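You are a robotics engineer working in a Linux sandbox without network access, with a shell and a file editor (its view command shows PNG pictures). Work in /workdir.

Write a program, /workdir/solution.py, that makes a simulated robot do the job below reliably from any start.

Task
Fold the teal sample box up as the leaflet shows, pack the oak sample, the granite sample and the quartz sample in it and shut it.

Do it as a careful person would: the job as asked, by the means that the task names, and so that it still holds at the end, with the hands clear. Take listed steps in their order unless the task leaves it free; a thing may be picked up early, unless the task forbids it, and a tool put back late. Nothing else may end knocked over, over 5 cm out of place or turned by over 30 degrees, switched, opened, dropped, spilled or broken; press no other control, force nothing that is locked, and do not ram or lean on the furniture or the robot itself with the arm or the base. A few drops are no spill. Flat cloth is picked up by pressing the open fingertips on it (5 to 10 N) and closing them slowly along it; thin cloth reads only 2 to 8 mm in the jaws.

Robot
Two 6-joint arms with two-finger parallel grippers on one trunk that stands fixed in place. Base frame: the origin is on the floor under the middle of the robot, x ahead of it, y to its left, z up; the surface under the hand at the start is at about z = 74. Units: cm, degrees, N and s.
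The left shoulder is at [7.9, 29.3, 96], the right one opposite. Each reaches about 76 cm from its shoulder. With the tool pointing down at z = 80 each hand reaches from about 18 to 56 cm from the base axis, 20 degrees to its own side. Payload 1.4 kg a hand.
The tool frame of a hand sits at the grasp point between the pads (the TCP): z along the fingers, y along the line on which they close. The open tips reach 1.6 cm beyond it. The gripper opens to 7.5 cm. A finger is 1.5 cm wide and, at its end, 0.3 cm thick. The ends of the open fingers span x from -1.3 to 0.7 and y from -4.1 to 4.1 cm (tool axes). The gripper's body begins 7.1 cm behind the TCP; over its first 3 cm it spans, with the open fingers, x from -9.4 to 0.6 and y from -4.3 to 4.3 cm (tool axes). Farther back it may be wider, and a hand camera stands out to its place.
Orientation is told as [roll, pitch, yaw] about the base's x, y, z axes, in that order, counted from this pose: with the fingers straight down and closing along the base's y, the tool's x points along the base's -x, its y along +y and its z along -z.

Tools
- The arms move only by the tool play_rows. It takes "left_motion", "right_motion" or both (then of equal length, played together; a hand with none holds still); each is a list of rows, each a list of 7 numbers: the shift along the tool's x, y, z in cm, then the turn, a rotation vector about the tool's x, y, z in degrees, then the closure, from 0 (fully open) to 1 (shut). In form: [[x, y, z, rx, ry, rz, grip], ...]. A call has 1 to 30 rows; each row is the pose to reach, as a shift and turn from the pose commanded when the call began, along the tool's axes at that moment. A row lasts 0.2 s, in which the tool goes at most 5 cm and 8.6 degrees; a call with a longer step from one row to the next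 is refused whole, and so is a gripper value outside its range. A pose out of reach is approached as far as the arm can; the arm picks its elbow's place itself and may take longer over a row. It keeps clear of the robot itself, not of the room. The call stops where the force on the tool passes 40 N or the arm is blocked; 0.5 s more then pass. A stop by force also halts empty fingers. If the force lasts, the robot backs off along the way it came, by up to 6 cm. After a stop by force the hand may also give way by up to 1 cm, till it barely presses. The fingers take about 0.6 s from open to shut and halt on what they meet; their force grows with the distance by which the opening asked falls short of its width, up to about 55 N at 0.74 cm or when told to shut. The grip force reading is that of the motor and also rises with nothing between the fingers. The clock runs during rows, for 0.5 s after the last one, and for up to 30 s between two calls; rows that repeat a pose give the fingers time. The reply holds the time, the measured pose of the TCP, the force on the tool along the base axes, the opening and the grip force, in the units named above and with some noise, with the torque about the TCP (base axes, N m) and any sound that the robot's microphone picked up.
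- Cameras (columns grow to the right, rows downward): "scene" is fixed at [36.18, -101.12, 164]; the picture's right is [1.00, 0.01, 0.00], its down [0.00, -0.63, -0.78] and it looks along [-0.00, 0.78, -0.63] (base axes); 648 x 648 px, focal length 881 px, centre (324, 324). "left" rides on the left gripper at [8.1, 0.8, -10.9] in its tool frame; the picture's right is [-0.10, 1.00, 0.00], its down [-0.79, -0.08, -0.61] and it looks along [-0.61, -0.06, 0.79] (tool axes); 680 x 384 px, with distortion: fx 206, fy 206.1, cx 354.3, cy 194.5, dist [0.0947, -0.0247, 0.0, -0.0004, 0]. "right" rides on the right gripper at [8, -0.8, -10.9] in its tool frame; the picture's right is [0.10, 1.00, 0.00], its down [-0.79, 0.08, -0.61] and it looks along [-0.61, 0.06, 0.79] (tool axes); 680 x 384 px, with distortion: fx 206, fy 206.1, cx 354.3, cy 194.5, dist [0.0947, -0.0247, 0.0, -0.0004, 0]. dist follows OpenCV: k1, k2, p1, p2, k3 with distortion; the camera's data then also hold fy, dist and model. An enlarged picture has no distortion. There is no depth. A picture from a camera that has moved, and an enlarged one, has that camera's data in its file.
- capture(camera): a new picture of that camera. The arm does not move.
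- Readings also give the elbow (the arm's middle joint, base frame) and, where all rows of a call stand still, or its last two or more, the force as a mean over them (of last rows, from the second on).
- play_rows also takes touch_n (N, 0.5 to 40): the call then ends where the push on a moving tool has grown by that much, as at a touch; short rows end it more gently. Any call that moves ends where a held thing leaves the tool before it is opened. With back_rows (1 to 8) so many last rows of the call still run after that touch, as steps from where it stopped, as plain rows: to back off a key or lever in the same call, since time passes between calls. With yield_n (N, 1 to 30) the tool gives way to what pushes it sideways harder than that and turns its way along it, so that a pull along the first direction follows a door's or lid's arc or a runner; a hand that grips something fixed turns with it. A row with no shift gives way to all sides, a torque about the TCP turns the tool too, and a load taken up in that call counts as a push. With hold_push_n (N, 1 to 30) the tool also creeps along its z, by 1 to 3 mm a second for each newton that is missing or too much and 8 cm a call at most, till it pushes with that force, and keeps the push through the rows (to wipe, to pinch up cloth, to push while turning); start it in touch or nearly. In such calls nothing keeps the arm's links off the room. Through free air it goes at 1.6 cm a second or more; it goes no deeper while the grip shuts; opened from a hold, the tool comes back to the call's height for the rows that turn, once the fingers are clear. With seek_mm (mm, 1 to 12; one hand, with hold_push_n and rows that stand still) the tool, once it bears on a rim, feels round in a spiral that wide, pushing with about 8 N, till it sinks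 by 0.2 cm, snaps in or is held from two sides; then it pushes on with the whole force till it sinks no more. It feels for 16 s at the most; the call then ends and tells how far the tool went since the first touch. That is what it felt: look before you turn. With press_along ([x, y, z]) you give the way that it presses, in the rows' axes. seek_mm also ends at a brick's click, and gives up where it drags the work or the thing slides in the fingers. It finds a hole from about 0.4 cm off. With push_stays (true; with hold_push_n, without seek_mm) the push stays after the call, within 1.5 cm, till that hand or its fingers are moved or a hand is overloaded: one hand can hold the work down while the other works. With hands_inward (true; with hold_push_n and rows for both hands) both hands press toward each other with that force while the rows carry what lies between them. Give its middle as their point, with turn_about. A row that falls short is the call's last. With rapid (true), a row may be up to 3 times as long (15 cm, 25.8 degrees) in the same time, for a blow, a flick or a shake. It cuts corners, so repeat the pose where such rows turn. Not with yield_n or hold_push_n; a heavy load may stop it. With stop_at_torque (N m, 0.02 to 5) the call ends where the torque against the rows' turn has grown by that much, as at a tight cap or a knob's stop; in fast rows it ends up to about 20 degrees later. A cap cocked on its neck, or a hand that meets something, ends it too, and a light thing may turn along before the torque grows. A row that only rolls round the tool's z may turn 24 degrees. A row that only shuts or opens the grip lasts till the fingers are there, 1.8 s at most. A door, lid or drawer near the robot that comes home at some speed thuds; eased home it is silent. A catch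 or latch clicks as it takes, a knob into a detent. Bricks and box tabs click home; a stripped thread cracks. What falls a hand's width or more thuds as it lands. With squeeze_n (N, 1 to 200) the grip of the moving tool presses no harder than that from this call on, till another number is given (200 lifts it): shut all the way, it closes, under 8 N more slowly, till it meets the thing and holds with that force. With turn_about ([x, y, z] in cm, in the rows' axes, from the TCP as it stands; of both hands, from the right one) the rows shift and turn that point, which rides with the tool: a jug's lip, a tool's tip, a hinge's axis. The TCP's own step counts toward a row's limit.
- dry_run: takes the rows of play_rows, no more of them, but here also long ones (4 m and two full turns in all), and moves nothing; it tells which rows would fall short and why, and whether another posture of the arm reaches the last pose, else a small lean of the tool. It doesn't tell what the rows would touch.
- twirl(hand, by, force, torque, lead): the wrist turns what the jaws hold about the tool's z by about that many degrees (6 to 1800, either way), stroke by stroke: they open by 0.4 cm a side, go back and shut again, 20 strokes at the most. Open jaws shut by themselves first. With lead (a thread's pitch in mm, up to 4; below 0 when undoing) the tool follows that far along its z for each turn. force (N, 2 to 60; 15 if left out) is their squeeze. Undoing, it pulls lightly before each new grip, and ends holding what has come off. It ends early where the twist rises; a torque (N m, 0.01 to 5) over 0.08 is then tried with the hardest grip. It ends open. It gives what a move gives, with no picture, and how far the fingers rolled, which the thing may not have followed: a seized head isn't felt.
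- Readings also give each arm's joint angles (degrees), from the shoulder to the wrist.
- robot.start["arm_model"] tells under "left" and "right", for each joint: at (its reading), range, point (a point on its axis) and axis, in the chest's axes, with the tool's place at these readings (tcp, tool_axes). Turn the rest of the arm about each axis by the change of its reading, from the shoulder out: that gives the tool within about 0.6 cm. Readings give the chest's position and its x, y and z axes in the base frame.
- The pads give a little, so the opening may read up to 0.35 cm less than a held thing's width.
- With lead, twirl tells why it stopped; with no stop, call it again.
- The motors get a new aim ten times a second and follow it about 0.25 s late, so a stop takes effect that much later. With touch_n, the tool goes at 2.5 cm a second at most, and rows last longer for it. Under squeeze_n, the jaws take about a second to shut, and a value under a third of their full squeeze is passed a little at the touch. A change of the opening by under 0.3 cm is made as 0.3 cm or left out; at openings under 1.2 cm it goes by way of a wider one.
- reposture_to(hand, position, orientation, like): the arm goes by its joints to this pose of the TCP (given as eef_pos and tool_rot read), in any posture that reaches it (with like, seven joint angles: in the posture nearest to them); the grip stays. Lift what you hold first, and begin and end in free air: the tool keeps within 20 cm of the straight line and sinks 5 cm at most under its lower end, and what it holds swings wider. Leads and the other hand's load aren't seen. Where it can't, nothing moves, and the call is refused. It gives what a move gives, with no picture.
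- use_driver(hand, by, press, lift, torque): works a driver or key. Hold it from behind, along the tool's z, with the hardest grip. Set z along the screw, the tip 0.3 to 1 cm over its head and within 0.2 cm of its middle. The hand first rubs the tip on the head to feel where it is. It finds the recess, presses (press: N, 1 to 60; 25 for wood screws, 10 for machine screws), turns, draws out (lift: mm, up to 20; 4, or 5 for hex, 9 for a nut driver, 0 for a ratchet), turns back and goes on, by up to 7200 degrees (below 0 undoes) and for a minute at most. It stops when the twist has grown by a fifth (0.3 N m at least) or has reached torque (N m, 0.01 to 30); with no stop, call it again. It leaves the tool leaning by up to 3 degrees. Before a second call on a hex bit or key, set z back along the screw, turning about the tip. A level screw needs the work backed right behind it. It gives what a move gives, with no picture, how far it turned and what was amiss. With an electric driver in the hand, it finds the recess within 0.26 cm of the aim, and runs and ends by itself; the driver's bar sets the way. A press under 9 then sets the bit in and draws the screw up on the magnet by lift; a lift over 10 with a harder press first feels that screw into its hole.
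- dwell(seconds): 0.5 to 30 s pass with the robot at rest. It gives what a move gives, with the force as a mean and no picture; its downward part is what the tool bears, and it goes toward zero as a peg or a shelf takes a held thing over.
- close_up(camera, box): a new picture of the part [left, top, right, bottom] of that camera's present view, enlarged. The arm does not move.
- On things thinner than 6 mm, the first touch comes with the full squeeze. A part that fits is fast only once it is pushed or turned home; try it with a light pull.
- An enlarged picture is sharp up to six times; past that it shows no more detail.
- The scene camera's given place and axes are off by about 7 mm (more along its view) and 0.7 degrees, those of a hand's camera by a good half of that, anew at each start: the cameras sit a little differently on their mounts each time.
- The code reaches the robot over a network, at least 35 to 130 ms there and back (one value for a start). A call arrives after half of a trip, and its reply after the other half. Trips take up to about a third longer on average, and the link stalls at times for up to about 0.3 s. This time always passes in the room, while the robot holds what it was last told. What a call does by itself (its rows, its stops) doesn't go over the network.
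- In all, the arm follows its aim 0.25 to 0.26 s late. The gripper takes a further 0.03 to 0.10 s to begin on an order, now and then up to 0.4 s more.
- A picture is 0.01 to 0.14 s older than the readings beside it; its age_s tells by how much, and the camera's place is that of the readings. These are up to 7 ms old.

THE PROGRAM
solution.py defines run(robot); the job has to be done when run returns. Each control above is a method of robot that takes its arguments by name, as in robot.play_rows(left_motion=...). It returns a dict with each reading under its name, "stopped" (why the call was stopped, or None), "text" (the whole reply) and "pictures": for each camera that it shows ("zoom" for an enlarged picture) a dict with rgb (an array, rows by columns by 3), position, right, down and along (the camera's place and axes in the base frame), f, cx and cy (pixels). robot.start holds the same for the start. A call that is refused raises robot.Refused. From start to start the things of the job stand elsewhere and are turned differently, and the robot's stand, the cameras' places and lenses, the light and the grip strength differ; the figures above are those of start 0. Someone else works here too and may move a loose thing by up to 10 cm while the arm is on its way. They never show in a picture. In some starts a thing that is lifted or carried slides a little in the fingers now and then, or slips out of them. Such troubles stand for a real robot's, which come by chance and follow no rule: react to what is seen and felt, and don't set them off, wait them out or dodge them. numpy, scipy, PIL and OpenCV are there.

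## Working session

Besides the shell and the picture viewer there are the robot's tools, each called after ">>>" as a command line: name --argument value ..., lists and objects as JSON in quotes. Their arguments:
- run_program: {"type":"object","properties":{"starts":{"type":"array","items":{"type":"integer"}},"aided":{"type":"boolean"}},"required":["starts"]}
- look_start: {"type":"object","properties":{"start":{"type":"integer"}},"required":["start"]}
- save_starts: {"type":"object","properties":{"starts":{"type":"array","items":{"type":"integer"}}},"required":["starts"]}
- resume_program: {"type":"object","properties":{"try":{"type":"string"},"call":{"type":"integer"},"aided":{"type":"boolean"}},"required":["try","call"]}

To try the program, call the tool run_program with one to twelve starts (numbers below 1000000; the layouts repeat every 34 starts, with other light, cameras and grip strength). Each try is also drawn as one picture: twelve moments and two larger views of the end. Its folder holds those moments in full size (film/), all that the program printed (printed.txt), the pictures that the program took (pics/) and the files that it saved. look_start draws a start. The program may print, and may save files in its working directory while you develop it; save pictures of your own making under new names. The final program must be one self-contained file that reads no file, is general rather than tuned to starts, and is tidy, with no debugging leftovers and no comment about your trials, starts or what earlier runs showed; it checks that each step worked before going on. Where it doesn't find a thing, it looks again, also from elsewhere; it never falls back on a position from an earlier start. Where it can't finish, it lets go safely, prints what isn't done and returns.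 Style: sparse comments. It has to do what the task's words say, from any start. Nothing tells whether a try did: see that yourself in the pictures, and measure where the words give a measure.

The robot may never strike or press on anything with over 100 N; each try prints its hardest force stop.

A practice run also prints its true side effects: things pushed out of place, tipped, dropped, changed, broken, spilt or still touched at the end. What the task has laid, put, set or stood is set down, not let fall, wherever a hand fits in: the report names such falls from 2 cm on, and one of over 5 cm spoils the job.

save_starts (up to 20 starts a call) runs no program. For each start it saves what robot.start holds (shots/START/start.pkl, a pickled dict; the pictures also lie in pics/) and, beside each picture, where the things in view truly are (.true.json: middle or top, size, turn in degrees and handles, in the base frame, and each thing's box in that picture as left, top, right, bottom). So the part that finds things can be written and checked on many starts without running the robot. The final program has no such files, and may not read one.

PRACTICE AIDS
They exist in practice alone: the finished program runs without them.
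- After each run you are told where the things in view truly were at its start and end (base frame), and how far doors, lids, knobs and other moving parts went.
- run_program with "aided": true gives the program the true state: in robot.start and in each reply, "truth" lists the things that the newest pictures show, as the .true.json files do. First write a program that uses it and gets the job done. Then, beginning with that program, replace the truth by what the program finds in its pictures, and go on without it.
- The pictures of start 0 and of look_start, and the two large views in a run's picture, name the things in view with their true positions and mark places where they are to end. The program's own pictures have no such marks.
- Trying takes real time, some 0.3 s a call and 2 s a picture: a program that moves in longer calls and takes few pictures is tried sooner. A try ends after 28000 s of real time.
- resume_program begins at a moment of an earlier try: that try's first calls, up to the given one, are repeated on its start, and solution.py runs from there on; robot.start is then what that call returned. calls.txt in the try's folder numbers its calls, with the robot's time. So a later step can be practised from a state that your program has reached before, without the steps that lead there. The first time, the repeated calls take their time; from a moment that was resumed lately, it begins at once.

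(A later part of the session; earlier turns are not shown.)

```bash
cd /workdir; cat moves.py
```

```text
from survey import *

# ---- Folding. Each move is a generator: it plans for a given box, yields its margin, and acts when resumed.

SPOTS = {'side': (-6, -3, 0, 3, 6), 'wall': (-2, 0, 2), 'wing': (-2, 0, 2), 'flap': (-5, 0, 5)}
SPRING = {'side': .37, 'ear': .18, 'wing': .38, 'flap': .3}
HOLDING, SWEEPING, STIRRING = leaning([0, 15, 30, 42], 30), leaning([0, 8, 16, 24]), leaning([0, 12, 22], 15)
STRADDLING = (leaning([0], 15)[:, None] @ turn(Y, np.arange(-30, 31, 10))).reshape(-1, 3, 3)
SIDES, FRONT_EARS, BACK_EARS, WINGS = ([f'left {part}', f'right {part}'] for part in ('side', 'front ear', 'back ear', 'wing'))
ROLLED = [dict(zip(('front wall', 'wall top', 'inner wall'), angles)) for angles in
          [*grid((0, 15, 30, 42, 52, 60), (0, 35), range(20, 130, 15)), (52, 50, 58), (90, 79, 101), (90, 90, 90)]]
# Rolling the front wall: the pushing fingertip's place and force (outward, upward), the opening and the lean
RISING = [[12, -.1, 0, 0, 0, 35], [9.2, 0, -1, 0, 0, 35], [8.5, 2.6, -1, 1.2, 0, 35], [6.4, 5, -2.5, 1, 0, 35],
          [4.2, 6.4, -3, 0, 0, 35], [4.2, 6.4, -3, -.5, 6, 35], [1.7, 7.1, -3.3, -1.5, 6, 35], [-.9, 6.9, -3.5, -3, 5, 35],
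          [-1.8, 6.1, -4, -8, 4, 35]]
RISEN = [[-.9, 6.6, 0, 0, 7.5, 35], [-4.2, 6.2, -2, 0, 7.5, 35], [-5.6, 6.5, -8, 0, 7.5, 35], [-2.6, 5.6, -7, 0, 3.8, 40]]
ROLLING = [[-2.2, 5, -3, -9.5, 3.8, 35], [-2.2, 3.8, -2, -10.5, 3.3, 25], [-2.1, 2.7, 0, -8, 2.8, 12], [-2.2, 1.2, 0, -4, 2.7, 0],
           [-.32, 1.2, 0, 0, 0, 0]]


def kind(name):
    return name.split()[-1]


def hanging_on(name):
    return [other for other in HINGES if name in lineage(other)]


def across_jaws(out, pitches):
    """Upright tool rotations whose jaws close along `out`, either way round."""
    return np.concatenate([turn(out, pitches) @ turn(Z, bearing(out) + yaw) @ DOWN for yaw in (-90, 90)])


def crease_moment(name, angle, start):
    """N cm: the card is springy at first and then gives."""
    return SPRING[kind(name)] * np.maximum(np.minimum(angle - start, 16 + .365 * (angle - 16)), 0)


def arc(out, up, angle):
    """The directions along a panel and off its outer face."""
    return np.outer(cosd(angle), out) + np.outer(sind(angle), up), np.outer(sind(angle), out) - np.outer(cosd(angle), up)


def any_angle(name, low=-47, high=126):
    return [{name: angle} for angle in range(low, high, 4)]


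class Folder(Surveyor):
    def with_holder(self, box, strokes, spots, costs, force, slabs, rotations=HOLDING, grip=1):
        """The best stroke and a place where the other hand can hold the card down meanwhile, with their margin."""
        found = -np.inf, -1, None, None
        for stroke in sorted((s for s in strokes if s.margin > -.5), key=lambda s: -s.score):
            arm, middle = stroke.arm, stroke.points[len(stroke.points) // 2]
            for cost, spot in sorted(zip(costs(stroke), spots), key=lambda c: c[0]):
                if stroke.score + 2 - cost < found[0] + .3 or spot[0] < self.edge + 2 or (spot - middle)[1] * arm.side > 5:
                    continue
                holder = Stroke(arm.other, rotations, [spot], -Z * force, TIP, grip, (tilt_of(rotations) / 30) ** 2 + cost, slabs, stroke.swept)
                if stroke.score + holder.score > found[0] and route(arm, arm.parked, stroke.q[0], self.slabs(box), 1, holder.swept[1], 5)[0] > .2:
                    found = stroke.score + holder.score, min(stroke.margin, holder.margin), stroke, holder
        return found[1:]

    def land(self, arm, q, grip=1, near=.25, sink=.5, check=False, **options):
        """Brings a hand down on the card or the table without skidding."""
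        above = arm.raised(q, 1.5)
        self.go(arm, above, grip, **{'squeeze_n': 200, **options})
        if check:
            self.confirm(arm)
        self.settle(arm, above, 2 * near)
        close = arm.raised(q, .5)
        self.must({arm: [arm.q + close - above]}, speed=1)
        self.settle(arm, close, near)
        self.must({arm: [arm.q + arm.raised(q, -sink) - close]}, speed=1)

    def hold(self, holder):
        self.land(holder.arm, holder.q[0], holder.grip, .5, check=True)
        self.press(holder)

    def press(self, holder):
        arm = holder.arm
        if not any(self.play({arm: holder.q + share * (holder.command - holder.q)}, speed=1.5) for share in (1, .8, .65)):
            raise Trouble('the box cannot be held')
        self.tell(arm, 'hold', holder.points[0])  #dev

    def crease(self, box, name, top=58, squeeze=22):
        """Starts a fold: one finger holds the card down behind the crease while the other lifts the cut edge."""
        middle, axis, out, _ = box.crease(name)
        length, fold, pitches, force = PANELS[name][3], np.linspace(0, top, 6), np.arange(-25, 26, 5.), -27 * Z - 7 * out

        def rolling(R, width):
            """Tool rotations and the inner fingertip's place on the tool, as the jaws roll over it."""
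            span = np.c_[width - length + length * cosd(fold), length * sind(fold)]
            span, R = np.r_[[7.5 * heading(-2.3)[:2]], span], R[..., None, :, :]
            tips = TIP - X * np.clip(8 * R[..., 2, :1], -.6, .6) + Y * (np.sign(R[..., 1] @ -out) * (norm(span) / 2 + .1))[..., None]
            return turn(axis, bearing(span)) @ R, tips

        def on_table(spot):
            return min(spot[0], spot[0] + 7.7 * out[0]) - self.edge - 1

        def cost(arm, spot):
            reach = (spot - arm.shoulder) * [1, 1, 0]
            stretched = max(reach @ out - 15, 0) * max(norm(reach) - 41, 0) / 200
            return np.tile(np.abs(pitches), 2) / 25 + norm(spot - middle) / 12 + 3 * max(1 - on_table(spot), 0) + stretched
        spots = [middle + axis * s - out * (6.95 - length) + Z * CARD / 2 for s in SPOTS[kind(name)]]
        spots = [spot for spot in spots if on_table(spot) > -.3]
        if not spots:
            yield -1
        (R, fingers), slabs = rolling(across_jaws(out, pitches), 6.8), self.slabs(box, spared=hanging_on(name))
        steps, inward = [0, 0, *range(7)], np.r_[1.5, 1.5, [0] * 7][:, None]
        R, fingers = R[:, steps], fingers[:, steps] + inward * (out @ R[:, steps])
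        stroke = best(Stroke(arm, R, spot + inward * out, [force * Z] + [force] * 8, fingers, .05, cost(arm, spot), slabs)
                      for arm in self.arms for spot in spots)
        arm, spot = stroke.arm, stroke.points[-1]
        yield min(stroke.margin, on_table(spot))
        self.stirred, finger = [any_angle(name, 0, 60)], fingers[stroke.choice, 2]
        self.land(arm, stroke.q[0], 0, .15, check=True, squeeze_n=squeeze)
        self.tell(arm, 'landed', arm.tip(finger) - spot)  #dev
        lever = self.lever.setdefault(name, 1.6 - .7 * out @ heading(arm.q[0]))
        self.must({arm: [arm.loaded(stroke.q[0], spot + out * lever, force * Z)]}, speed=1)
        self.bear(arm, arm.tip(finger) + out * lever, force)
        self.tell(arm, 'bear', arm.tip(finger) - spot, arm.tip(finger * [1, -1, 1]) - spot - out * 7.7, 'cop', (100*arm.torque+np.cross(Z*1.6,arm.force)) @ axis / max(arm.force[2], 1))  #dev
        self.jaws(arm, 1, 8, squeeze_n=squeeze)
        self.tell(arm, 'clamp', self.reply[arm.name + '_grasp_force'])  #dev
        if arm.width < length + .6:
            self.lever[name] += -.8 if arm.width > length - 1 else .8
            raise Trouble('a finger slid')
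        R, fingers = rolling(arm.forward(arm.now)[1], arm.width)
        spot = arm.tip(fingers[1])
        self.play({arm: arm.loaded(arm.reach(spot, R, fingers), spot, force)[2:]}, rest=1)
        self.tell(arm, 'rolled')  #dev
        self.lever[name] += .5 * (out @ heading(arm.q[0]) < .3)
        self.release(arm, 4, 0)

    def sweep(self, box, name, top, dwell=1):
        """Bends a started fold far over with one finger, so that it springs back to about upright."""
        middle, axis, out, up = box.crease(name)
        length, start = PANELS[name][3], box.angle[name]
        angle = np.array([start, *[a for a in range(30, 165, 15) if start + 5 < a < top - 5], top])
        (along, face), overlap = arc(out, up, angle), np.interp(angle, [45, 90, 120, 150], [.9, 1.4, 1.4, 1])
        radius = length - overlap
        tips = np.where((angle < 90)[:, None], along * length - np.outer(overlap, up) + out * .5, along * radius[:, None] + face * .45)
        tips[:, 2] = np.maximum(tips[:, 2] * (angle != start if start < 55 else 1), -.1)
        slope = np.interp(angle, [60, 90, 170], [10, -5, -88])
        moment = crease_moment(name, angle, start) * np.interp(angle, [135, 150, 160], [1, 1.8, 4.4] if kind(name) == 'side' else [1, 1.2, 1.5])
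        forces = (moment / np.where(angle < 90, length, radius) / sind(angle + slope))[:, None] * arc(-out, up, slope)[0]
        tips, forces, angle = np.r_[tips[:1] + out * 1.3, tips], np.r_[[0 * Z], forces], np.r_[start, angle]
        lean = -np.degrees(np.arcsin(SWEEPING[:, :, 2] @ out))
        usable = (SWEEPING[:, :, 0] @ out < .25) & (lean > -3)
        R, cost, slabs = SWEEPING[usable], np.abs(lean[usable] - 14) / 20, self.slabs(box.folded({name: angle}), hanging_on(name))
        strokes = [Stroke(arm, R, middle + axis * s + tips, forces, cost=cost + tilt_of(R) / 50 + abs(s) / 10, slabs=slabs)
                   for arm in self.arms for s in SPOTS[kind(name)]]
        parent = PANELS[name][0]
        spots = box.point(parent, *grid((-6, -2, 2, 6), (-4, 0, 4) if parent == 'floor' else (15, 18, 21, 24, 26.5)).T, CARD / 2)
        spots = spots[(spots - middle) @ out < -length - 3]
        margin, stroke, holder = self.with_holder(box, strokes, spots, lambda stroke: ((spots - stroke.points[0]) @ axis / 8) ** 2, 19,
                                                  self.slabs(box) + box.folded({name: top}).slabs())
        yield margin
        self.stirred, self.likely = [any_angle(name, 0)] + [any_angle(ear) for ear in hanging_on(name)[1:]], [{name: .57 * top}]
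        arm = stroke.arm
        self.hold(holder)
        self.land(arm, stroke.q[0], near=.35, sink=.2)
        self.tell(arm, 'down', stroke.points[0])  #dev
        self.push_over(stroke, name, angle)
        self.tell(arm, 'swept', stroke.points[-1], -forces[-1])  #dev
        self.take(self.robot.dwell(seconds=dwell))
        back = [arm.raised(q, .5) for q in stroke.q[angle >= 100][::-1]]
        self.play({arm: back + [arm.raised(back[-1], 4)]}, speed=2, rest=0)
        self.release(holder.arm)

    def push_over(self, stroke, name, angle):
        """Follows the panel in stages: a finger that ran ahead would slip off its edge, one that trailed would slide down to the crease."""
        middle, _, out, up = self.box.crease(name)
        arm, (along, face), extra, first = stroke.arm, arc(out, up, angle), np.zeros(2), 1
        fading = np.interp(angle, [135, 160], [1, .3])[:, None]

        def command():
            return stroke.command + fading * (arm.reach(stroke.points - extra[0] * face - extra[1] * along, stroke.R) - stroke.q)
        for i in np.flatnonzero(angle >= 90):
            for _ in range(4):
                self.must({arm: command()[min(first, i):i + 1]}, speed=1.5, rest=0)
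                behind, radius, first = (arm.tip() - middle) @ face[i] - .45, (arm.tip() - middle) @ along[i], i + 1
                error = np.array([behind, radius - (stroke.points[i] - middle) @ along[i]])
                self.tell(arm, 'gate', angle[i], error)  #dev
                if radius < 1:
                    raise Trouble('the finger slid down to the crease')
                if (error < [.3, .6]).all() or angle[i] > 135:
                    break
                extra += np.clip(error + [.3, 0], 0, 1.2)

    def tuck_ear(self, box, name, top, dwell=1):
        """One hand pushes the ear well past the corner. The other holds the box; a side that is still loose, upright, so that the ear clears the floor."""
        side = PANELS[name][0]
        upright = box.folded({side: 89})
        middle, axis, out, up = upright.crease(name)
        start, radius = box.angle[name], 4.
        angle = np.r_[start, np.linspace(start, top, 8)]
        along, face = arc(out, up, angle)
        tips = middle + along * radius + face * np.r_[1.35, [.15] * 8][:, None]
        tips[:, 2] = TABLE + 2.2
        forces = -face * (crease_moment(name, angle, start) * np.interp(angle, [130, 160], [1, 1.7]) / radius)[:, None]
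        R = np.concatenate([STIRRING[:, None] @ turn(Z, -np.sign(axis[2]) * share * (angle - start)) for share in (0, .25, .5)])
        proud = bulge(R, -face, 2.6)
        R, proud = R[proud.max(-1) < 2], proud[proud.max(-1) < 2]
        strokes = [Stroke(arm, R, tips + face * proud[..., None], forces, cost=tilt_of(R[:, 0]) / 40 + proud.mean(-1),
                          slabs=self.slabs(upright, spared=[name])) for arm in self.arms]
        foot, hinge, outward, _ = box.crease(side)
        if name in FRONT_EARS:
            spots, rotations = foot + np.outer([0, 3, 6], -out) + 2.4 * Z, turn(hinge, -1) @ across_jaws(outward, np.arange(-45, 46, 7.5))
            hold = spots, lambda stroke: [0, 0, 0], 14, self.slabs(box, spared=[side]), rotations, .5
        else:
            spots = box.point('floor', *grid((-4, 0, 4), (-1, 3, 7, 12, 17)).T, CARD / 2)
            hold = spots, lambda stroke: norm(spots - middle) / 12, 20, self.slabs(box) + box.folded({name: 90}).slabs(), STRADDLING, 0
        margin, stroke, holder = self.with_holder(box, strokes, *hold)
        yield margin
        self.stirred, self.likely = [any_angle(name)], [{name: 92}, {name: 102}]
        arm, helper, held = stroke.arm, holder.arm, holder.q[0]
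        if name in FRONT_EARS:
            self.take_hold(helper, helper.raised(held, 3.6), held, .5)
            self.press(holder)
        else:
            self.hold(holder)
        self.go(arm, stroke.q[0], 1, squeeze_n=200)
        self.settle(arm, stroke.q[0], .4)
        self.must({arm: stroke.command[1:]}, speed=1.5, rest=0)
        self.tell(arm, 'swept', stroke.points[-1], -forces[-1]); self.tell(helper, 'hold'); self.peek(name, 7)  #dev
        self.take(self.robot.dwell(seconds=dwell))
        back = stroke.q[angle > 65][::-1]
        self.play({arm: [*back, arm.raised(back[-1], 5)]}, speed=2, rest=0)
        if name in FRONT_EARS:
            tipped = turn(hinge, 4)
            self.play({helper: [helper.reach(foot + tipped @ (helper.tip() - foot), tipped @ holder.R[0])]})
        self.release(helper, 4, holder.grip)

    def take_hold(self, arm, above, q, grip, squeeze=25):
        """Comes down over a raised panel and takes it between the fingers."""
        self.go(arm, above, grip, squeeze_n=squeeze)
        self.settle(arm, above)
        self.confirm(arm)
        self.must({arm: [arm.q + q - above]}, speed=1.5)
        self.settle(arm, q, .7)
        self.jaws(arm, 1, 6)
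        self.tell(arm, 'grip', arm.tip(q=q))  #dev
        if arm.width < .1:
            raise Trouble('the fingers missed the card')

    def slide(self, box, name, goal=None, angle=None):
        """Takes a raised panel between the fingers, which sets it to their angle, and slides the box to a new pose."""
        lift, goal = (0, box.pose) if goal is None else (.7, goal)
        angle = angle or max(box.angle[name], 50)
        half = np.clip(PANELS[name][3] * sind(abs(angle - box.angle[name])) + .7, 1.9, 3.75)
        radius, grip = max(2.2, ((half + .3) * cosd(angle) + .2) / sind(angle)), 1 - half / 3.75
        pitches, poses = np.arange(-30, 31, 10.), np.linspace(box.pose, goal, 5)[[0, 0, 1, 2, 3, 4, 4]]
        middle, axis, out, up = box.moved([0, 0, 0]).crease(name)
        R = turn(Z, poses[:, 2]) @ (turn(axis, angle - 90) @ across_jaws(out, pitches))[:, None]
        tips = middle + np.outer(radius + np.r_[3.3, [0] * 5, 3.3], arc(out, up, angle)[0]) + np.outer([0, 0, 1, 1, 1, .3, 0], Z * lift)
        slabs = self.slabs(box, spared=PANELS)
        near = [(placed(centre[None], poses)[:, 0], turn(Z, poses[:, 2]) @ axes, size, which)
                for centre, axes, size, which in box.moved([0, 0, 0]).slabs(spared=[name])]
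        stroke = best(Stroke(arm, R, placed((tips + axis * s)[:, None], poses)[:, 0], grip=grip, slabs=slabs + near,
                             cost=np.tile(np.abs(pitches), 2) / 30 + abs(s) / 15) for arm in self.arms for s in SPOTS[kind(name)])
        yield stroke.margin
        self.stirred = [any_angle(name, 0)]
        arm, q = stroke.arm, stroke.q
        self.take_hold(arm, *q[:2], grip)
        self.box = box.moved(goal)
        self.must({arm: q[2:6]}, speed=2, spin=4)
        self.settle(arm, q[5], .4)
        self.jaws(arm, grip)
        self.play({arm: [q[6]]}, speed=2, rest=0)

    def roll(self, box):
        """Raises the front wall by its far edge, rolls the inner wall over the ears, and pinches the two together."""
        middle, axis, out, up = box.crease('front wall')
        way = np.array((RISING if box.angle['front wall'] < 30 else RISEN) + ROLLING)
        slabs, strokes = self.slabs(box, spared=hanging_on('front wall') + FRONT_EARS), []
        for arm, s, pitch in product(self.arms, (0, -3.5, 3.5), np.arange(-30, 31, 15.)):
            R = turn(axis, -way[:, 5]) @ across_jaws(out, [pitch])[:, None]
            pusher = TIP + Y * (np.sign(R[..., 1] @ -out) * way[:, 4] / 2)[..., None]
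            strokes.append(Stroke(arm, R, middle + axis * s + way[:, :2] @ [out, up], way[:, 2:4] @ [out, up], pusher, .3,
                                  abs(pitch) / 30 + abs(s) / 12, slabs))
        spots = box.point('floor', *grid((-4, 0, 4), (1, 4, 7, 11)).T, CARD / 2)
        margin, stroke, holder = self.with_holder(box, strokes, spots, lambda stroke: norm(spots - middle) / 20, 16, self.slabs(box))
        yield margin
        self.stirred, self.likely, self.pressed = [ROLLED], ROLLED[-3:], False
        arm, grips = stroke.arm, 1 - way[:, 4] / 7.5
        self.hold(holder)
        self.land(arm, stroke.q[0], grips[0], .35, .2)
        self.must({arm: stroke.command[1:-1]}, grips[1:-1], speed=1, spin=3)
        self.tell(arm, 'rolled', arm.tip() - arm.tip(q=stroke.q[-2])); self.peek()  #dev
        if arm.tip()[2] > TABLE + 3.6:
            raise Trouble('the fingers did not get down beside the front wall')
        self.pinch(arm, *stroke.q[-2:], grips[-2])
        self.seat(arm)
        self.release(arm, 7, .3)
        self.release(holder.arm)

    def pinch(self, arm, wide, shut, grip):
        """Lets the creases set, then shuts the jaws low on the wall, where they can force the tabs along the floor."""
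        for lower in (0, .3, .5):
            self.settle(arm, arm.raised(wide, -lower), .4)
            self.take(self.robot.dwell(seconds=8))
            self.tell(arm, 'low', arm.tip() - arm.tip(q=wide)); self.peek()  #dev
            self.must({arm: [arm.now + shut - wide]}, 1, speed=1, rest=7)
            self.tell(arm, 'pinch'); self.peek()  #dev
            if .7 < arm.width < 1.15:
                return
            self.play({arm: [arm.q + wide - shut]}, grip, speed=1)
        raise Trouble('the inner wall did not come down')

    def seat(self, arm):
        """With the pinch eased, the inner finger strokes the inner wall down, so that its tabs enter the slots."""
        for attempt in range(5):
            if attempt > 1:
                self.jaws(arm, .8)
            self.jaws(arm, 1, 6, squeeze_n=8 if attempt else 15)
            self.tell(arm, 'eased', self.reply[arm.name + '_grasp_force'])  #dev
            if self.reply[arm.name + '_grasp_force'] < 12.5:
                break
        self.must({arm: [arm.loaded(arm.now, arm.tip(), -24 * Z)]}, speed=.5, rest=4)
        self.tell(arm, 'seated', self.reply.get('heard')); self.peek()  #dev

    def latch(self, box):
        """Presses the doubled front wall home, with the fingertips' length across it."""
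        middle, axis, out, _ = box.crease('front wall')
        roll, pitch, yaw = grid(range(-24, 25, 12), (-12, 0, 12), (-25, 0, 25, 155, 180, 205)).T
        R = turn(out, roll) @ turn(axis, pitch) @ turn(Z, bearing(out) + yaw) @ DOWN
        slabs = self.slabs(box.folded(ROLLED[-1]), hanging_on('front wall') + SIDES, FRONT_EARS)
        stroke = best(Stroke(arm, R, [middle + axis * s - out * .5 + 5.3 * Z], -26 * Z, cost=(roll / 30) ** 2 + (pitch / 15) ** 2 + abs(s) / 10, slabs=slabs)
                      for arm in self.arms for s in (0, -4, 4))
        yield stroke.margin
        self.stirred, self.likely = [ROLLED], ROLLED[-3:]
        arm, q, spot = stroke.arm, stroke.q[0], stroke.points[0]
        self.land(arm, arm.raised(q, .3), near=.12, check=True)
        self.tell(arm, 'landed', spot)  #dev
        for force in (14, 22, 29):
            self.must({arm: [arm.loaded(q, spot, -Z * force)]}, speed=1)
            self.tell(arm, 'latch', spot, self.reply.get('heard')); self.peek()  #dev
            if arm.tip()[2] < spot[2] - 2:
                raise Trouble('the finger missed the top of the wall')
        self.pressed = True
        self.release(arm)
```

```bash
cd /workdir; cat packing.py job.py
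```

```text
from moves import *

# ---- Packing and shutting

SLOTS = np.array([[0, .3, 90], [-5.5, .3, 90], [5.5, .3, 90]])
LID = [{'back wall': wall, 'lid': lid} for wall, lid in [*grid(range(0, 91, 15), range(0, 91, 15)), (7, 0), (88, 80), (88, 86), (88, 95)]]


def in_room(box, poses):
    return np.c_[box.point('floor', *poses[:, :2].T)[:, :2], poses[:, 2] + box.pose[2]]


def apart(a, b):
    """From one pose of a sample to another: along it, across it, and the turn."""
    return np.abs(np.r_[((b - a) @ turn(Z, a[2]))[:2], wrap(2 * (b - a)[2]) / 2])


class Packer(Folder):
    def glance(self, arm, name, guess):
        """Where a hand that hovers over a sample sees it."""
        views = self.look(arm, placed(rectangle(9, 7, 1), guess))
        score, pose = find_sample(views, name, guess + grid(np.arange(-4, 5, 2), np.arange(-4, 5, 2), (-30, 0, 30)))
        self.log('glance %.2f' % score, name, pose, apart(guess, pose), self.robot.truth.get(name + ' sample', {}).get('centre'))  #dev
        return pose if score > .7 else None

    def check_place(self, arm, name):
        """A last look before touching a sample; from then on it has to be found again."""
        start, seen = self.loose[name], self.glance(arm, name, self.loose[name])
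        if seen is not None and (apart(start, seen) < [1.2, .7, 9]).all():
            self.lost = [name]
            return self.laid.discard(name)
        self.loose[name], self.lost = (start, [name]) if seen is None else (seen, [])
        raise Trouble(f'the {name} sample is not where it was')

    def carry(self, box, name, goals, costs=0):
        """Takes a sample by its width and sets it down in the best of the given poses."""
        start = self.loose[name]
        goal, here, there, pitch = grid(range(len(goals)), (0, 180), (0, 180), np.arange(-40, 41, 10)).T
        goals, costs = goals[goal.astype(int)], (costs + np.zeros(len(goals)))[goal.astype(int)]
        ends = np.stack([start + np.outer(here, Z), goals + np.outer(there, Z)], 1)[:, [0, 0, 1, 1]]
        R = turn(Z, ends[..., 2]) @ DOWN @ turn(Y, pitch[:, None])
        points = ends * [1, 1, 0] + np.outer(TABLE + np.array([4.5, .7, 8, .9]), Z)
        slabs = self.slabs(box, spared=[name])
        stroke = best(Stroke(arm, R, points, grip=.27, cost=np.abs(pitch) / 20 + costs, slabs=slabs) for arm in self.arms)
        yield stroke.margin
        arm, (above, pick, over, put), goal = stroke.arm, stroke.q, goals[stroke.choice]
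        wide = room_gap(arm.balls(pick, 0), slabs) > 0
        self.go(arm, above, 0 if wide else .17, squeeze_n=30)
        self.settle(arm, above)
        self.check_place(arm, name)
        self.must({arm: [arm.q + pick - above]}, speed=1.5)
        self.settle(arm, pick, .35)
        self.jaws(arm, 1, 6)
        self.tell(arm, 'grip', stroke.points[1])  #dev
        try:
            self.check_grip(arm)
            self.must({arm: [arm.raised(pick, 8)]}, speed=2, carrying=True)
            self.set_down(arm, over, put, True)
        except Trouble:
            self.jaws(arm, 1, 6)
            if arm.width > 1 and arm.tip()[2] > TABLE + 2:
                self.set_down(arm, arm.raised(pick, 8), pick)
            raise
        self.laid.add(name)
        self.jaws(arm, 0)
        seen = self.glance(arm, name, goal)
        if seen is not None:
            self.loose[name], self.lost = seen, []

    def check_grip(self, arm):
        if not 4.1 < arm.width < 4.9:
            raise Trouble('the sample is not held')

    def set_down(self, arm, over, put, check=False):
        low = arm.raised(put, 2.4)
        self.go(arm, over, speed=3, carrying=True)
        self.settle(arm, over, carrying=True)
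        if check:
            self.check_grip(arm)
            self.confirm(arm)
        self.must({arm: [arm.q + low - over]}, speed=1.5, carrying=True)
        self.settle(arm, low, carrying=True)
        self.must({arm: [arm.q + arm.raised(put, -1.3) - low]}, speed=1, carrying=True)
        self.tell(arm, 'put', arm.tip(q=put))  #dev
        if check and arm.tip()[2] > arm.tip(q=put)[2] + 1.5:
            raise Trouble('the sample does not go down')
        self.play({arm: [arm.q + arm.raised(put, -.3) - arm.raised(put, -1.3)]}, rest=0)
        self.jaws(arm, .28)
        self.must({arm: [arm.raised(put, 2), over]}, speed=2, rest=0)

    def others(self, name):
        """Points on the outlines of the other loose samples."""
        return [placed(rectangle(5, 2.3, 0), at) for other, at in self.loose.items() if other != name]

    def drag(self, box, name):
        """Draws a sample toward the middle of an arm's reach, with a fingertip on its top."""
        start, taken = self.loose[name], np.concatenate([spread_over(box)] + self.others(name))
        R, strokes, slabs = leaning([0, 20, 35, 50], 30), [], self.slabs(box, spared=[name])
        for aside in (0, -30, 30, -60, 60):
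            way = heading(bearing([38, 36 * np.sign(start[1]), 0] - start) + aside)
            path = start + np.outer([0, 4, 8, 12], way)
            if path[-1, 0] > self.edge + 6 and min(sample_gap(pose, taken) for pose in path[1:]) > 1:
                strokes += [Stroke(arm, R, path * [1, 1, 0] + (TABLE + 2) * Z - .8 * way, np.outer([0, 4, 4, 4], way) - 8 * Z,
                                   cost=(tilt_of(R) / 40) ** 2 + abs(aside) / 60, slabs=slabs) for arm in self.arms]
        yield best(strokes).margin if strokes else -1
        stroke = best(strokes)
        arm = stroke.arm
        self.go(arm, arm.raised(stroke.q[0], 2), 1)
        self.check_place(arm, name)
        self.loose[name] = np.r_[stroke.points[-1, :2], start[2]]  #dev
        self.land(arm, stroke.q[0], near=.3)
        self.tell(arm, 'landed', stroke.points[0])  #dev
        self.must({arm: stroke.command[:1]}, speed=1)
        self.tell(arm, 'pressing', stroke.points[0])  #dev
        if arm.tip()[2] < TABLE + 1:
            raise Trouble(f'the finger slid off the {name} sample')
        self.must({arm: stroke.command[1:]}, speed=1)
        self.tell(arm, 'dragged', stroke.points[-1])  #dev
        self.release(arm)

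    def fetch(self, box, name, goals, costs=0):
        if next(self.carry(box, name, self.loose[name][None])) > .3:
            return self.carry(box, name, goals, costs)
        return self.drag(box, name)

    def lift_lid(self, box, top=60):
        """Lifts the lid by a wing, so that it stays far enough off the table for a finger to get under."""
        axis = box.crease('back wall')[1]
        angle = np.r_[0, np.linspace(0, top, 5), top / 2, top / 2]
        swung = box.folded({'back wall': .7 * angle, 'lid': .3 * angle})
        leans = np.tile(np.arange(-30, 11, 10.), 2)
        R = turn(axis, leans[:, None] + angle) @ (turn(Z, box.pose[2] + np.repeat([90, 270], 5)) @ DOWN)[:, None]
        slabs = self.slabs(swung, ['lid'], WINGS)
        stroke = best(Stroke(arm, R, swung.point('lid', u, 23.5, np.array([5.3, *[1.6] * 6, 6])), grip=.55, cost=np.abs(leans + 20) / 30, slabs=slabs)
                      for arm in self.arms for u in (-9.2, 9.2))
        yield stroke.margin
        self.stirred = [LID, any_angle('left wing', 60), any_angle('right wing', 60)]
        arm, q = stroke.arm, stroke.q
        self.take_hold(arm, *q[:2], .55, 15)
        self.must({arm: q[2:6]}, speed=2, spin=5, rest=5)
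        self.must({arm: q[6:7]}, speed=2, spin=5)
        self.jaws(arm, .55)
        self.must({arm: q[7:]}, speed=2, rest=0)

    def shut(self, box):
        """One hand swings the lid over and down. The other first keeps the box from sliding, then tucks the flap in behind the front wall."""
        _, axis, out, up = box.crease('back wall')
        wall = np.maximum([0, 0, 30, 50, 70, 85, 90, 90, 90, 90, 90, 90], min(box.angle['back wall'], 90))
        lid = np.maximum([0, 0, 16, 26, 30, 32, 42, 55, 65, 75, 82, 92], min(box.angle['lid'], 55))
        swung, slope = box.folded({'back wall': wall, 'lid': lid}), wall + lid
        tips = np.where((slope < 60)[:, None], swung.point('lid', 0, 28.35) - 2 * Z - .3 * out,
                        swung.point('lid', 0, np.interp(slope, [60, 130], [26, 22]), -.5))
        tips[0] += 2 * out
        tips[:, 2] = np.maximum(tips[:, 2], TABLE + .6)
        forces = -arc(out, up, slope)[1] * np.r_[0, 0, np.interp(slope[2:], [0, 60, 155, 165, 172, 182], [0, 1.5, 2.5, 4, 6, 14])][:, None]
        R = turn(axis, -np.interp(slope, [0, 90], [30, 20])) @ leaning([0, 15])[:, None]
        cost, slabs = 2 * np.maximum(R[:, 0, :, 0] @ out, 0) + tilt_of(R[:, -1]) / 30, self.slabs(swung, ['lid', 'flap'])
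        swings = [Stroke(arm, R, tips + axis * s, forces, cost=cost + abs(s) / 10, slabs=slabs) for arm in self.arms for s in (-4, 0, 4)]

        flap = min(box.angle['flap'], 100)
        tucked = box.folded({'back wall': 90, 'lid': np.array([65, 65, 65, 75, 79, 79]), 'flap': np.array([flap, flap, 112, 108, 104, 104])})
        tips = tucked.point('flap', 0, 28.35 + np.array([2.4, 2.4, 2.4, 2.2, 1.8, 1.8]), -.5) + np.outer([-2.5, 0, 0, 0, 0, -3], out)
        tips = np.r_[box.point('floor', 0, [-11.5, -8.9, -8.9], [1, .8, -.15]), tips]
        forces = np.r_[np.outer([0, 0, -7], Z), np.outer([0, 0, 3, 3, 3, 0], out)]
        tips[-1] += Z
        R = turn(axis, 30) @ leaning([0, 15])
        R = R[R[:, :, 0] @ out > -.3]
        cost = bulge(R, out, 3) + tilt_of(R) / 30
        slabs = self.slabs(tucked.folded({'lid': 75, 'flap': 108}), hanging_on('front wall') + ['lid', 'flap'])
        pairs = [(swing, Stroke(swing.arm.other, R, tips + axis * s, forces, cost=cost + abs(s) / 10, slabs=slabs,
                                avoid=[balls[8:-1] for balls in swing.swept])) for swing in swings if swing.margin > -.5 for s in (-4, 0, 4)]
        if not pairs:
            yield -1
        swing, tuck = max(pairs, key=lambda pair: pair[0].score + pair[1].score)
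        yield min(swing.margin, tuck.margin)
        self.stirred, self.likely = [LID, any_angle('flap', 0)], LID[-3:]
        arm, helper = swing.arm, tuck.arm
        self.go(helper, tuck.q[0], 1, squeeze_n=200)
        self.settle(helper, tuck.q[0])
        self.confirm(helper)
        self.must({helper: tuck.command[1:3]}, speed=1)
        self.go(arm, swing.q[0], 1, squeeze_n=200)
        self.settle(arm, swing.q[0], .4)
        self.must({arm: swing.command[1:9]}, speed=2)
        self.tell(arm, 'swung', swing.points[8]); self.peek()  #dev
        self.box = box.folded({'back wall': 90, 'lid': 60})
        self.must({helper: tuck.q[[1, 0, 3]]}, speed=2)
        self.settle(helper, tuck.q[3])
        self.confirm(helper)
        self.must({helper: tuck.command[4:6]}, speed=1)
        self.tell(helper, 'tuck', tuck.points[5]); self.peek()  #dev
        for i in (0, 1):
            self.must({arm: [swing.command[9 + i]], helper: [tuck.command[6 + i]]}, speed=.6)
            self.tell(arm, 'lower', swing.points[9 + i]); self.tell(helper, 'tuck', tuck.points[6 + i]); self.peek()  #dev
        self.must({helper: [tuck.q[-1]]}, speed=1.5, rest=0)
        self.go(helper, helper.parked, 0)
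        self.must({arm: swing.command[-1:]}, speed=1)
        self.take(self.robot.dwell(seconds=12))
        self.tell(arm, 'pressed', swing.points[-1]); self.peek()  #dev
        self.release(arm, 6)
from packing import *

# ---- The job

STARTED = 11


class Job(Packer):
    def carry_out(self, move):
        try:
            next(move, None)
        except Trouble as trouble:
            self.log('trouble:', trouble)  #dev
            self.let_go()
        self.survey()
        if self.lost:
            self.find_samples(self.lost)
            self.lost = []

    def let_go(self):
        for arm in self.arms:
            if not arm.at(arm.parked) and not arm.at(arm.aside):
                self.release(arm, 5, 0 if arm.width > .15 else None)

    def fits(self, poses, outline):
        """Whether the box lies safely on the table, clear of the robot and the leaflet."""
        points = placed(outline, poses)
        return (points[..., 0].mean(-1) > self.edge + 4) & (points[..., 0].min(-1) > 10) & (self.leaflet_gap(points) > .8)

    def stations(self, handy):
        """Poses for the box, those like the handy one first. That one is meant for a box with its lid to the left."""
        x, y, yaw = handy
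        if cosd(self.box.pose[2]) < 0:
            y, yaw = -y, 180 - yaw
        offsets = grid(np.arange(-12, 14, 1.5), np.arange(-24, 25, 3), np.arange(-60, 61, 7.5))
        poses = [x, y, self.box.pose[2] + wrap(yaw - self.box.pose[2])] + offsets[np.argsort(norm(offsets / [1, 2, 6]))]
        return poses[self.fits(poses, self.outline)]

    def work(self, what, pending, handy):
        """Makes moves until none is pending; slides the box elsewhere when they are too tight, or keep failing, where it stands."""
        before = None
        for _ in range(24):
            moves = pending(self.box)
            if not moves:
                return
            if before != (before := [(move.func, move.keywords.get('name')) for move in moves]):
                enough, visited, failed, tries = .5, [], [], 0
                for arm in self.arms:
                    arm.tried = []
            plans = [move(self.box) for move in moves]
            margins = [next(plan) for plan in plans]
            self.log(what, [(move.func.__name__, move.keywords.get('name')) for move in moves], np.array(margins))  #dev
            plan, stay = plans[np.argmax(margins)], max(margins) > enough
            if stay and tries > 1 + len(failed):
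                failed, tries = failed + [self.box.pose], 0
                promise, pose = self.station(moves, handy, visited, failed)
                stay = promise < min(.5, max(margins) - .2)
            elif not stay:
                promise, pose = self.station(moves, handy, visited, [])
                enough = max(min(.5, promise - .3) - .1 * len(visited), -.3)
                stay = max(margins) > enough
            if stay:
                tries += plan.__name__ != 'drag'
                self.carry_out(plan)
            elif pose is None:
                raise Trouble(f'{what}: no place was found for it')
            else:
                visited, tries = visited + [pose], 0
                self.bring_box(pose)
        if pending(self.box):
            raise Trouble(what)

    def station(self, moves, handy, visited, failed):
        """The margin that the best untried pose of the box promises, and that pose."""
        found = []
        for pose in self.stations(handy)[:500]:
            if any(np.allclose(pose, old) for old in visited) or any(norm((pose - old) / [2.5, 4, 10]) < 1 for old in failed):
                continue
            margins = np.array([next(move(self.box.moved(pose))) for move in moves])
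            if found or margins.max() > -.1:
                found.append((min(margins.max(), 1.2) + .3 * (margins > .7).sum() - .02 * len(found), margins.max(), pose))
            if len(found) > (5 if any(f[0] > 1.3 for f in found) else 60):
                break
        self.log('station', *max(found, key=lambda f: f[0], default=[]), len(found))  #dev
        return max(found, key=lambda f: f[0], default=(0, -1, None))[1:]

    def way_to(self, goal):
        """The next pose on the way to the goal, and a panel to slide the box by."""
        box, outline = self.box, self.outline
        names = [name for name in SIDES + ['inner wall', 'flap'] if name in SIDES or box.angle['front wall'] < 10]
        for raised in (True, False):
            for share, back in ((1, 0), (.6, 0), (.5, 3), (.3, 0), (.5, 6), (0, 4)):
                pose = box.pose + share * (goal - box.pose) - [back, 0, 0]
                if self.leaflet_gap(placed(outline, np.linspace(box.pose, pose, 6)[1:])).min() < 0:
                    continue
                options = []
                for name in names:
                    if (box.angle[name] > STARTED) == raised:
                        margin = next(self.slide(box if raised else box.folded({name: 20}), name, pose))
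                        options.append((min(margin, 1 if raised else next(self.crease(box, name)), 1) + box.angle[name] / 900, name))
                if options and max(options)[0] > .1:
                    return pose, max(options)[1]
        return None, None

    def bring_box(self, goal):
        for _ in range(10):
            pose, name = self.way_to(goal)
            if name is None:
                return
            path = placed(self.outline, np.r_[np.linspace(self.box.pose, pose, 6), [goal]])
            in_way = [sample for sample, at in self.loose.items() if sample_gap(at, path[1:-1]).min() < 1 or sample_gap(at, path[-1]) < 3]
            self.log('bring', pose, name, in_way)  #dev
            if in_way:
                self.put_aside(in_way[0], path.reshape(-1, 3))
                continue
            move = self.slide(self.box, name, pose) if self.box.angle[name] > STARTED else self.crease(self.box, name)
            next(move)
            self.carry_out(move)
            if norm((self.box.pose - goal) / [1, 1.5, 4]) < 1.5:
                return

    def put_aside(self, name, taken):
        places, around = self.places, placed(rectangle(7, 4.5, 0), self.places)
        others = np.concatenate([taken] + self.others(name))
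        gaps = np.array([sample_gap(place, others) for place in places])
        free = (gaps > 5) & (self.leaflet_gap(around) > 3) & (around[..., 0].min(-1) > self.edge)
        cost = (norm(places[:, :2] - self.loose[name][:2]) / 40 - np.minimum(gaps, 16) / 6 - np.minimum(np.abs(places[:, 1]), 48) / 15
                - np.minimum(places[:, 0], 30) / 4)[free]
        chosen = np.argsort(cost)[:150]
        if not len(chosen) or next(move := self.fetch(self.box, name, places[free][chosen], cost[chosen])) < 0:
            raise Trouble(f'the {name} sample is in the way')
        self.carry_out(move)
        self.log('aside', name, self.loose[name])  #dev

    def bends(self, names, least, top, dwell=.5):
        def pending(box):
            return [partial(self.tuck_ear, name=name, top=top, dwell=dwell) if kind(name) == 'ear' else
                    partial(self.sweep, name=name, top=top, dwell=dwell) if box.angle[name] > STARTED else partial(self.crease, name=name)
                    for name in names if box.angle[name] < least]
        return pending

    def front_wall(self, box):
        if box.angle['front wall'] > 80 and box.angle['wall top'] > 45:
            return [partial(self.latch)] if not self.pressed else [] if self.clicked else [partial(self.roll)]
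        if box.angle['inner wall'] < STARTED and box.angle['front wall'] < STARTED:
            return [partial(self.crease, name='inner wall')]
        leaning = [name for name in SIDES if box.angle[name] < 89.5 and name not in self.squared]
        return [partial(self.square, name=name) for name in leaning] or [partial(self.roll)]

    def square(self, box, name):
        """Sets a side upright, so that its ear lies low enough for the front wall to roll over it."""
        move = self.slide(box, name, angle=93)
        yield next(move)
        next(move, None)
        self.squared.add(name)

    def fold(self):
        self.work('raising the sides', self.bends(SIDES, 88.5, 160, 4), (39, 0, 22))
        self.mark('sides')  #dev
        self.work('turning the front ears in', self.bends(FRONT_EARS, 84, 155), (38, 0, 0))
        self.mark('ears')  #dev
        self.work('rolling the front wall', self.front_wall, (39, 2, 10))
        self.mark('wall')  #dev
        self.work('turning the back ears in', self.bends(BACK_EARS, 84, 155), (38, 0, -5))
        self.work('raising the wings', self.bends(WINGS, 86, 160), (35, -8, -18))
        self.work('raising the flap', self.bends(['flap'], 62, 128), (35, -8, -18))
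        self.mark('folded')  #dev

    def packing(self, box):
        slots = in_room(box, SLOTS)
        for name, pose in list(self.loose.items()):
            for i, slot in enumerate(slots):
                if name in self.laid and (apart(slot, pose) < [2, .9, 10]).all():
                    self.packed[name] = i
                    del self.loose[name]
        free = [i for i in range(len(slots)) if i not in self.packed.values()]
        goals = slots[[0] if 0 in free else free]
        return [partial(self.fetch, name=name, goals=goals) for name in SAMPLES if name in self.loose][:1]

    def closing(self, box):
        slope = box.angle['back wall'] + box.angle['lid']
        if slope > 174:
            return []
        return [partial(self.shut if box.point('lid', 0, 28.35)[2] > TABLE + 2.2 else self.lift_lid)]

    def finish(self):
        self.fold()
        self.find_samples(SAMPLES)
        self.work('packing the samples', self.packing, (38, -2, -5))
        self.mark('packed')  #dev
        for _ in range(3):
            self.work('shutting the lid', self.closing, (38, -2, -5))
            self.take(self.robot.dwell(seconds=20))
            self.stirred, self.likely = [LID], LID[-3:]
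            self.survey()
            if not self.closing(self.box):
                return
        raise Trouble('the lid does not stay shut')


def run(robot):
    job = Job(robot)
    try:
        job.study()
        job.finish()
        print('The box is folded, packed and shut.')
    except (Trouble, robot.Refused) as trouble:
        print('Not done:', trouble)
        with suppress(Trouble, robot.Refused):
            job.let_go()
            job.park()
```

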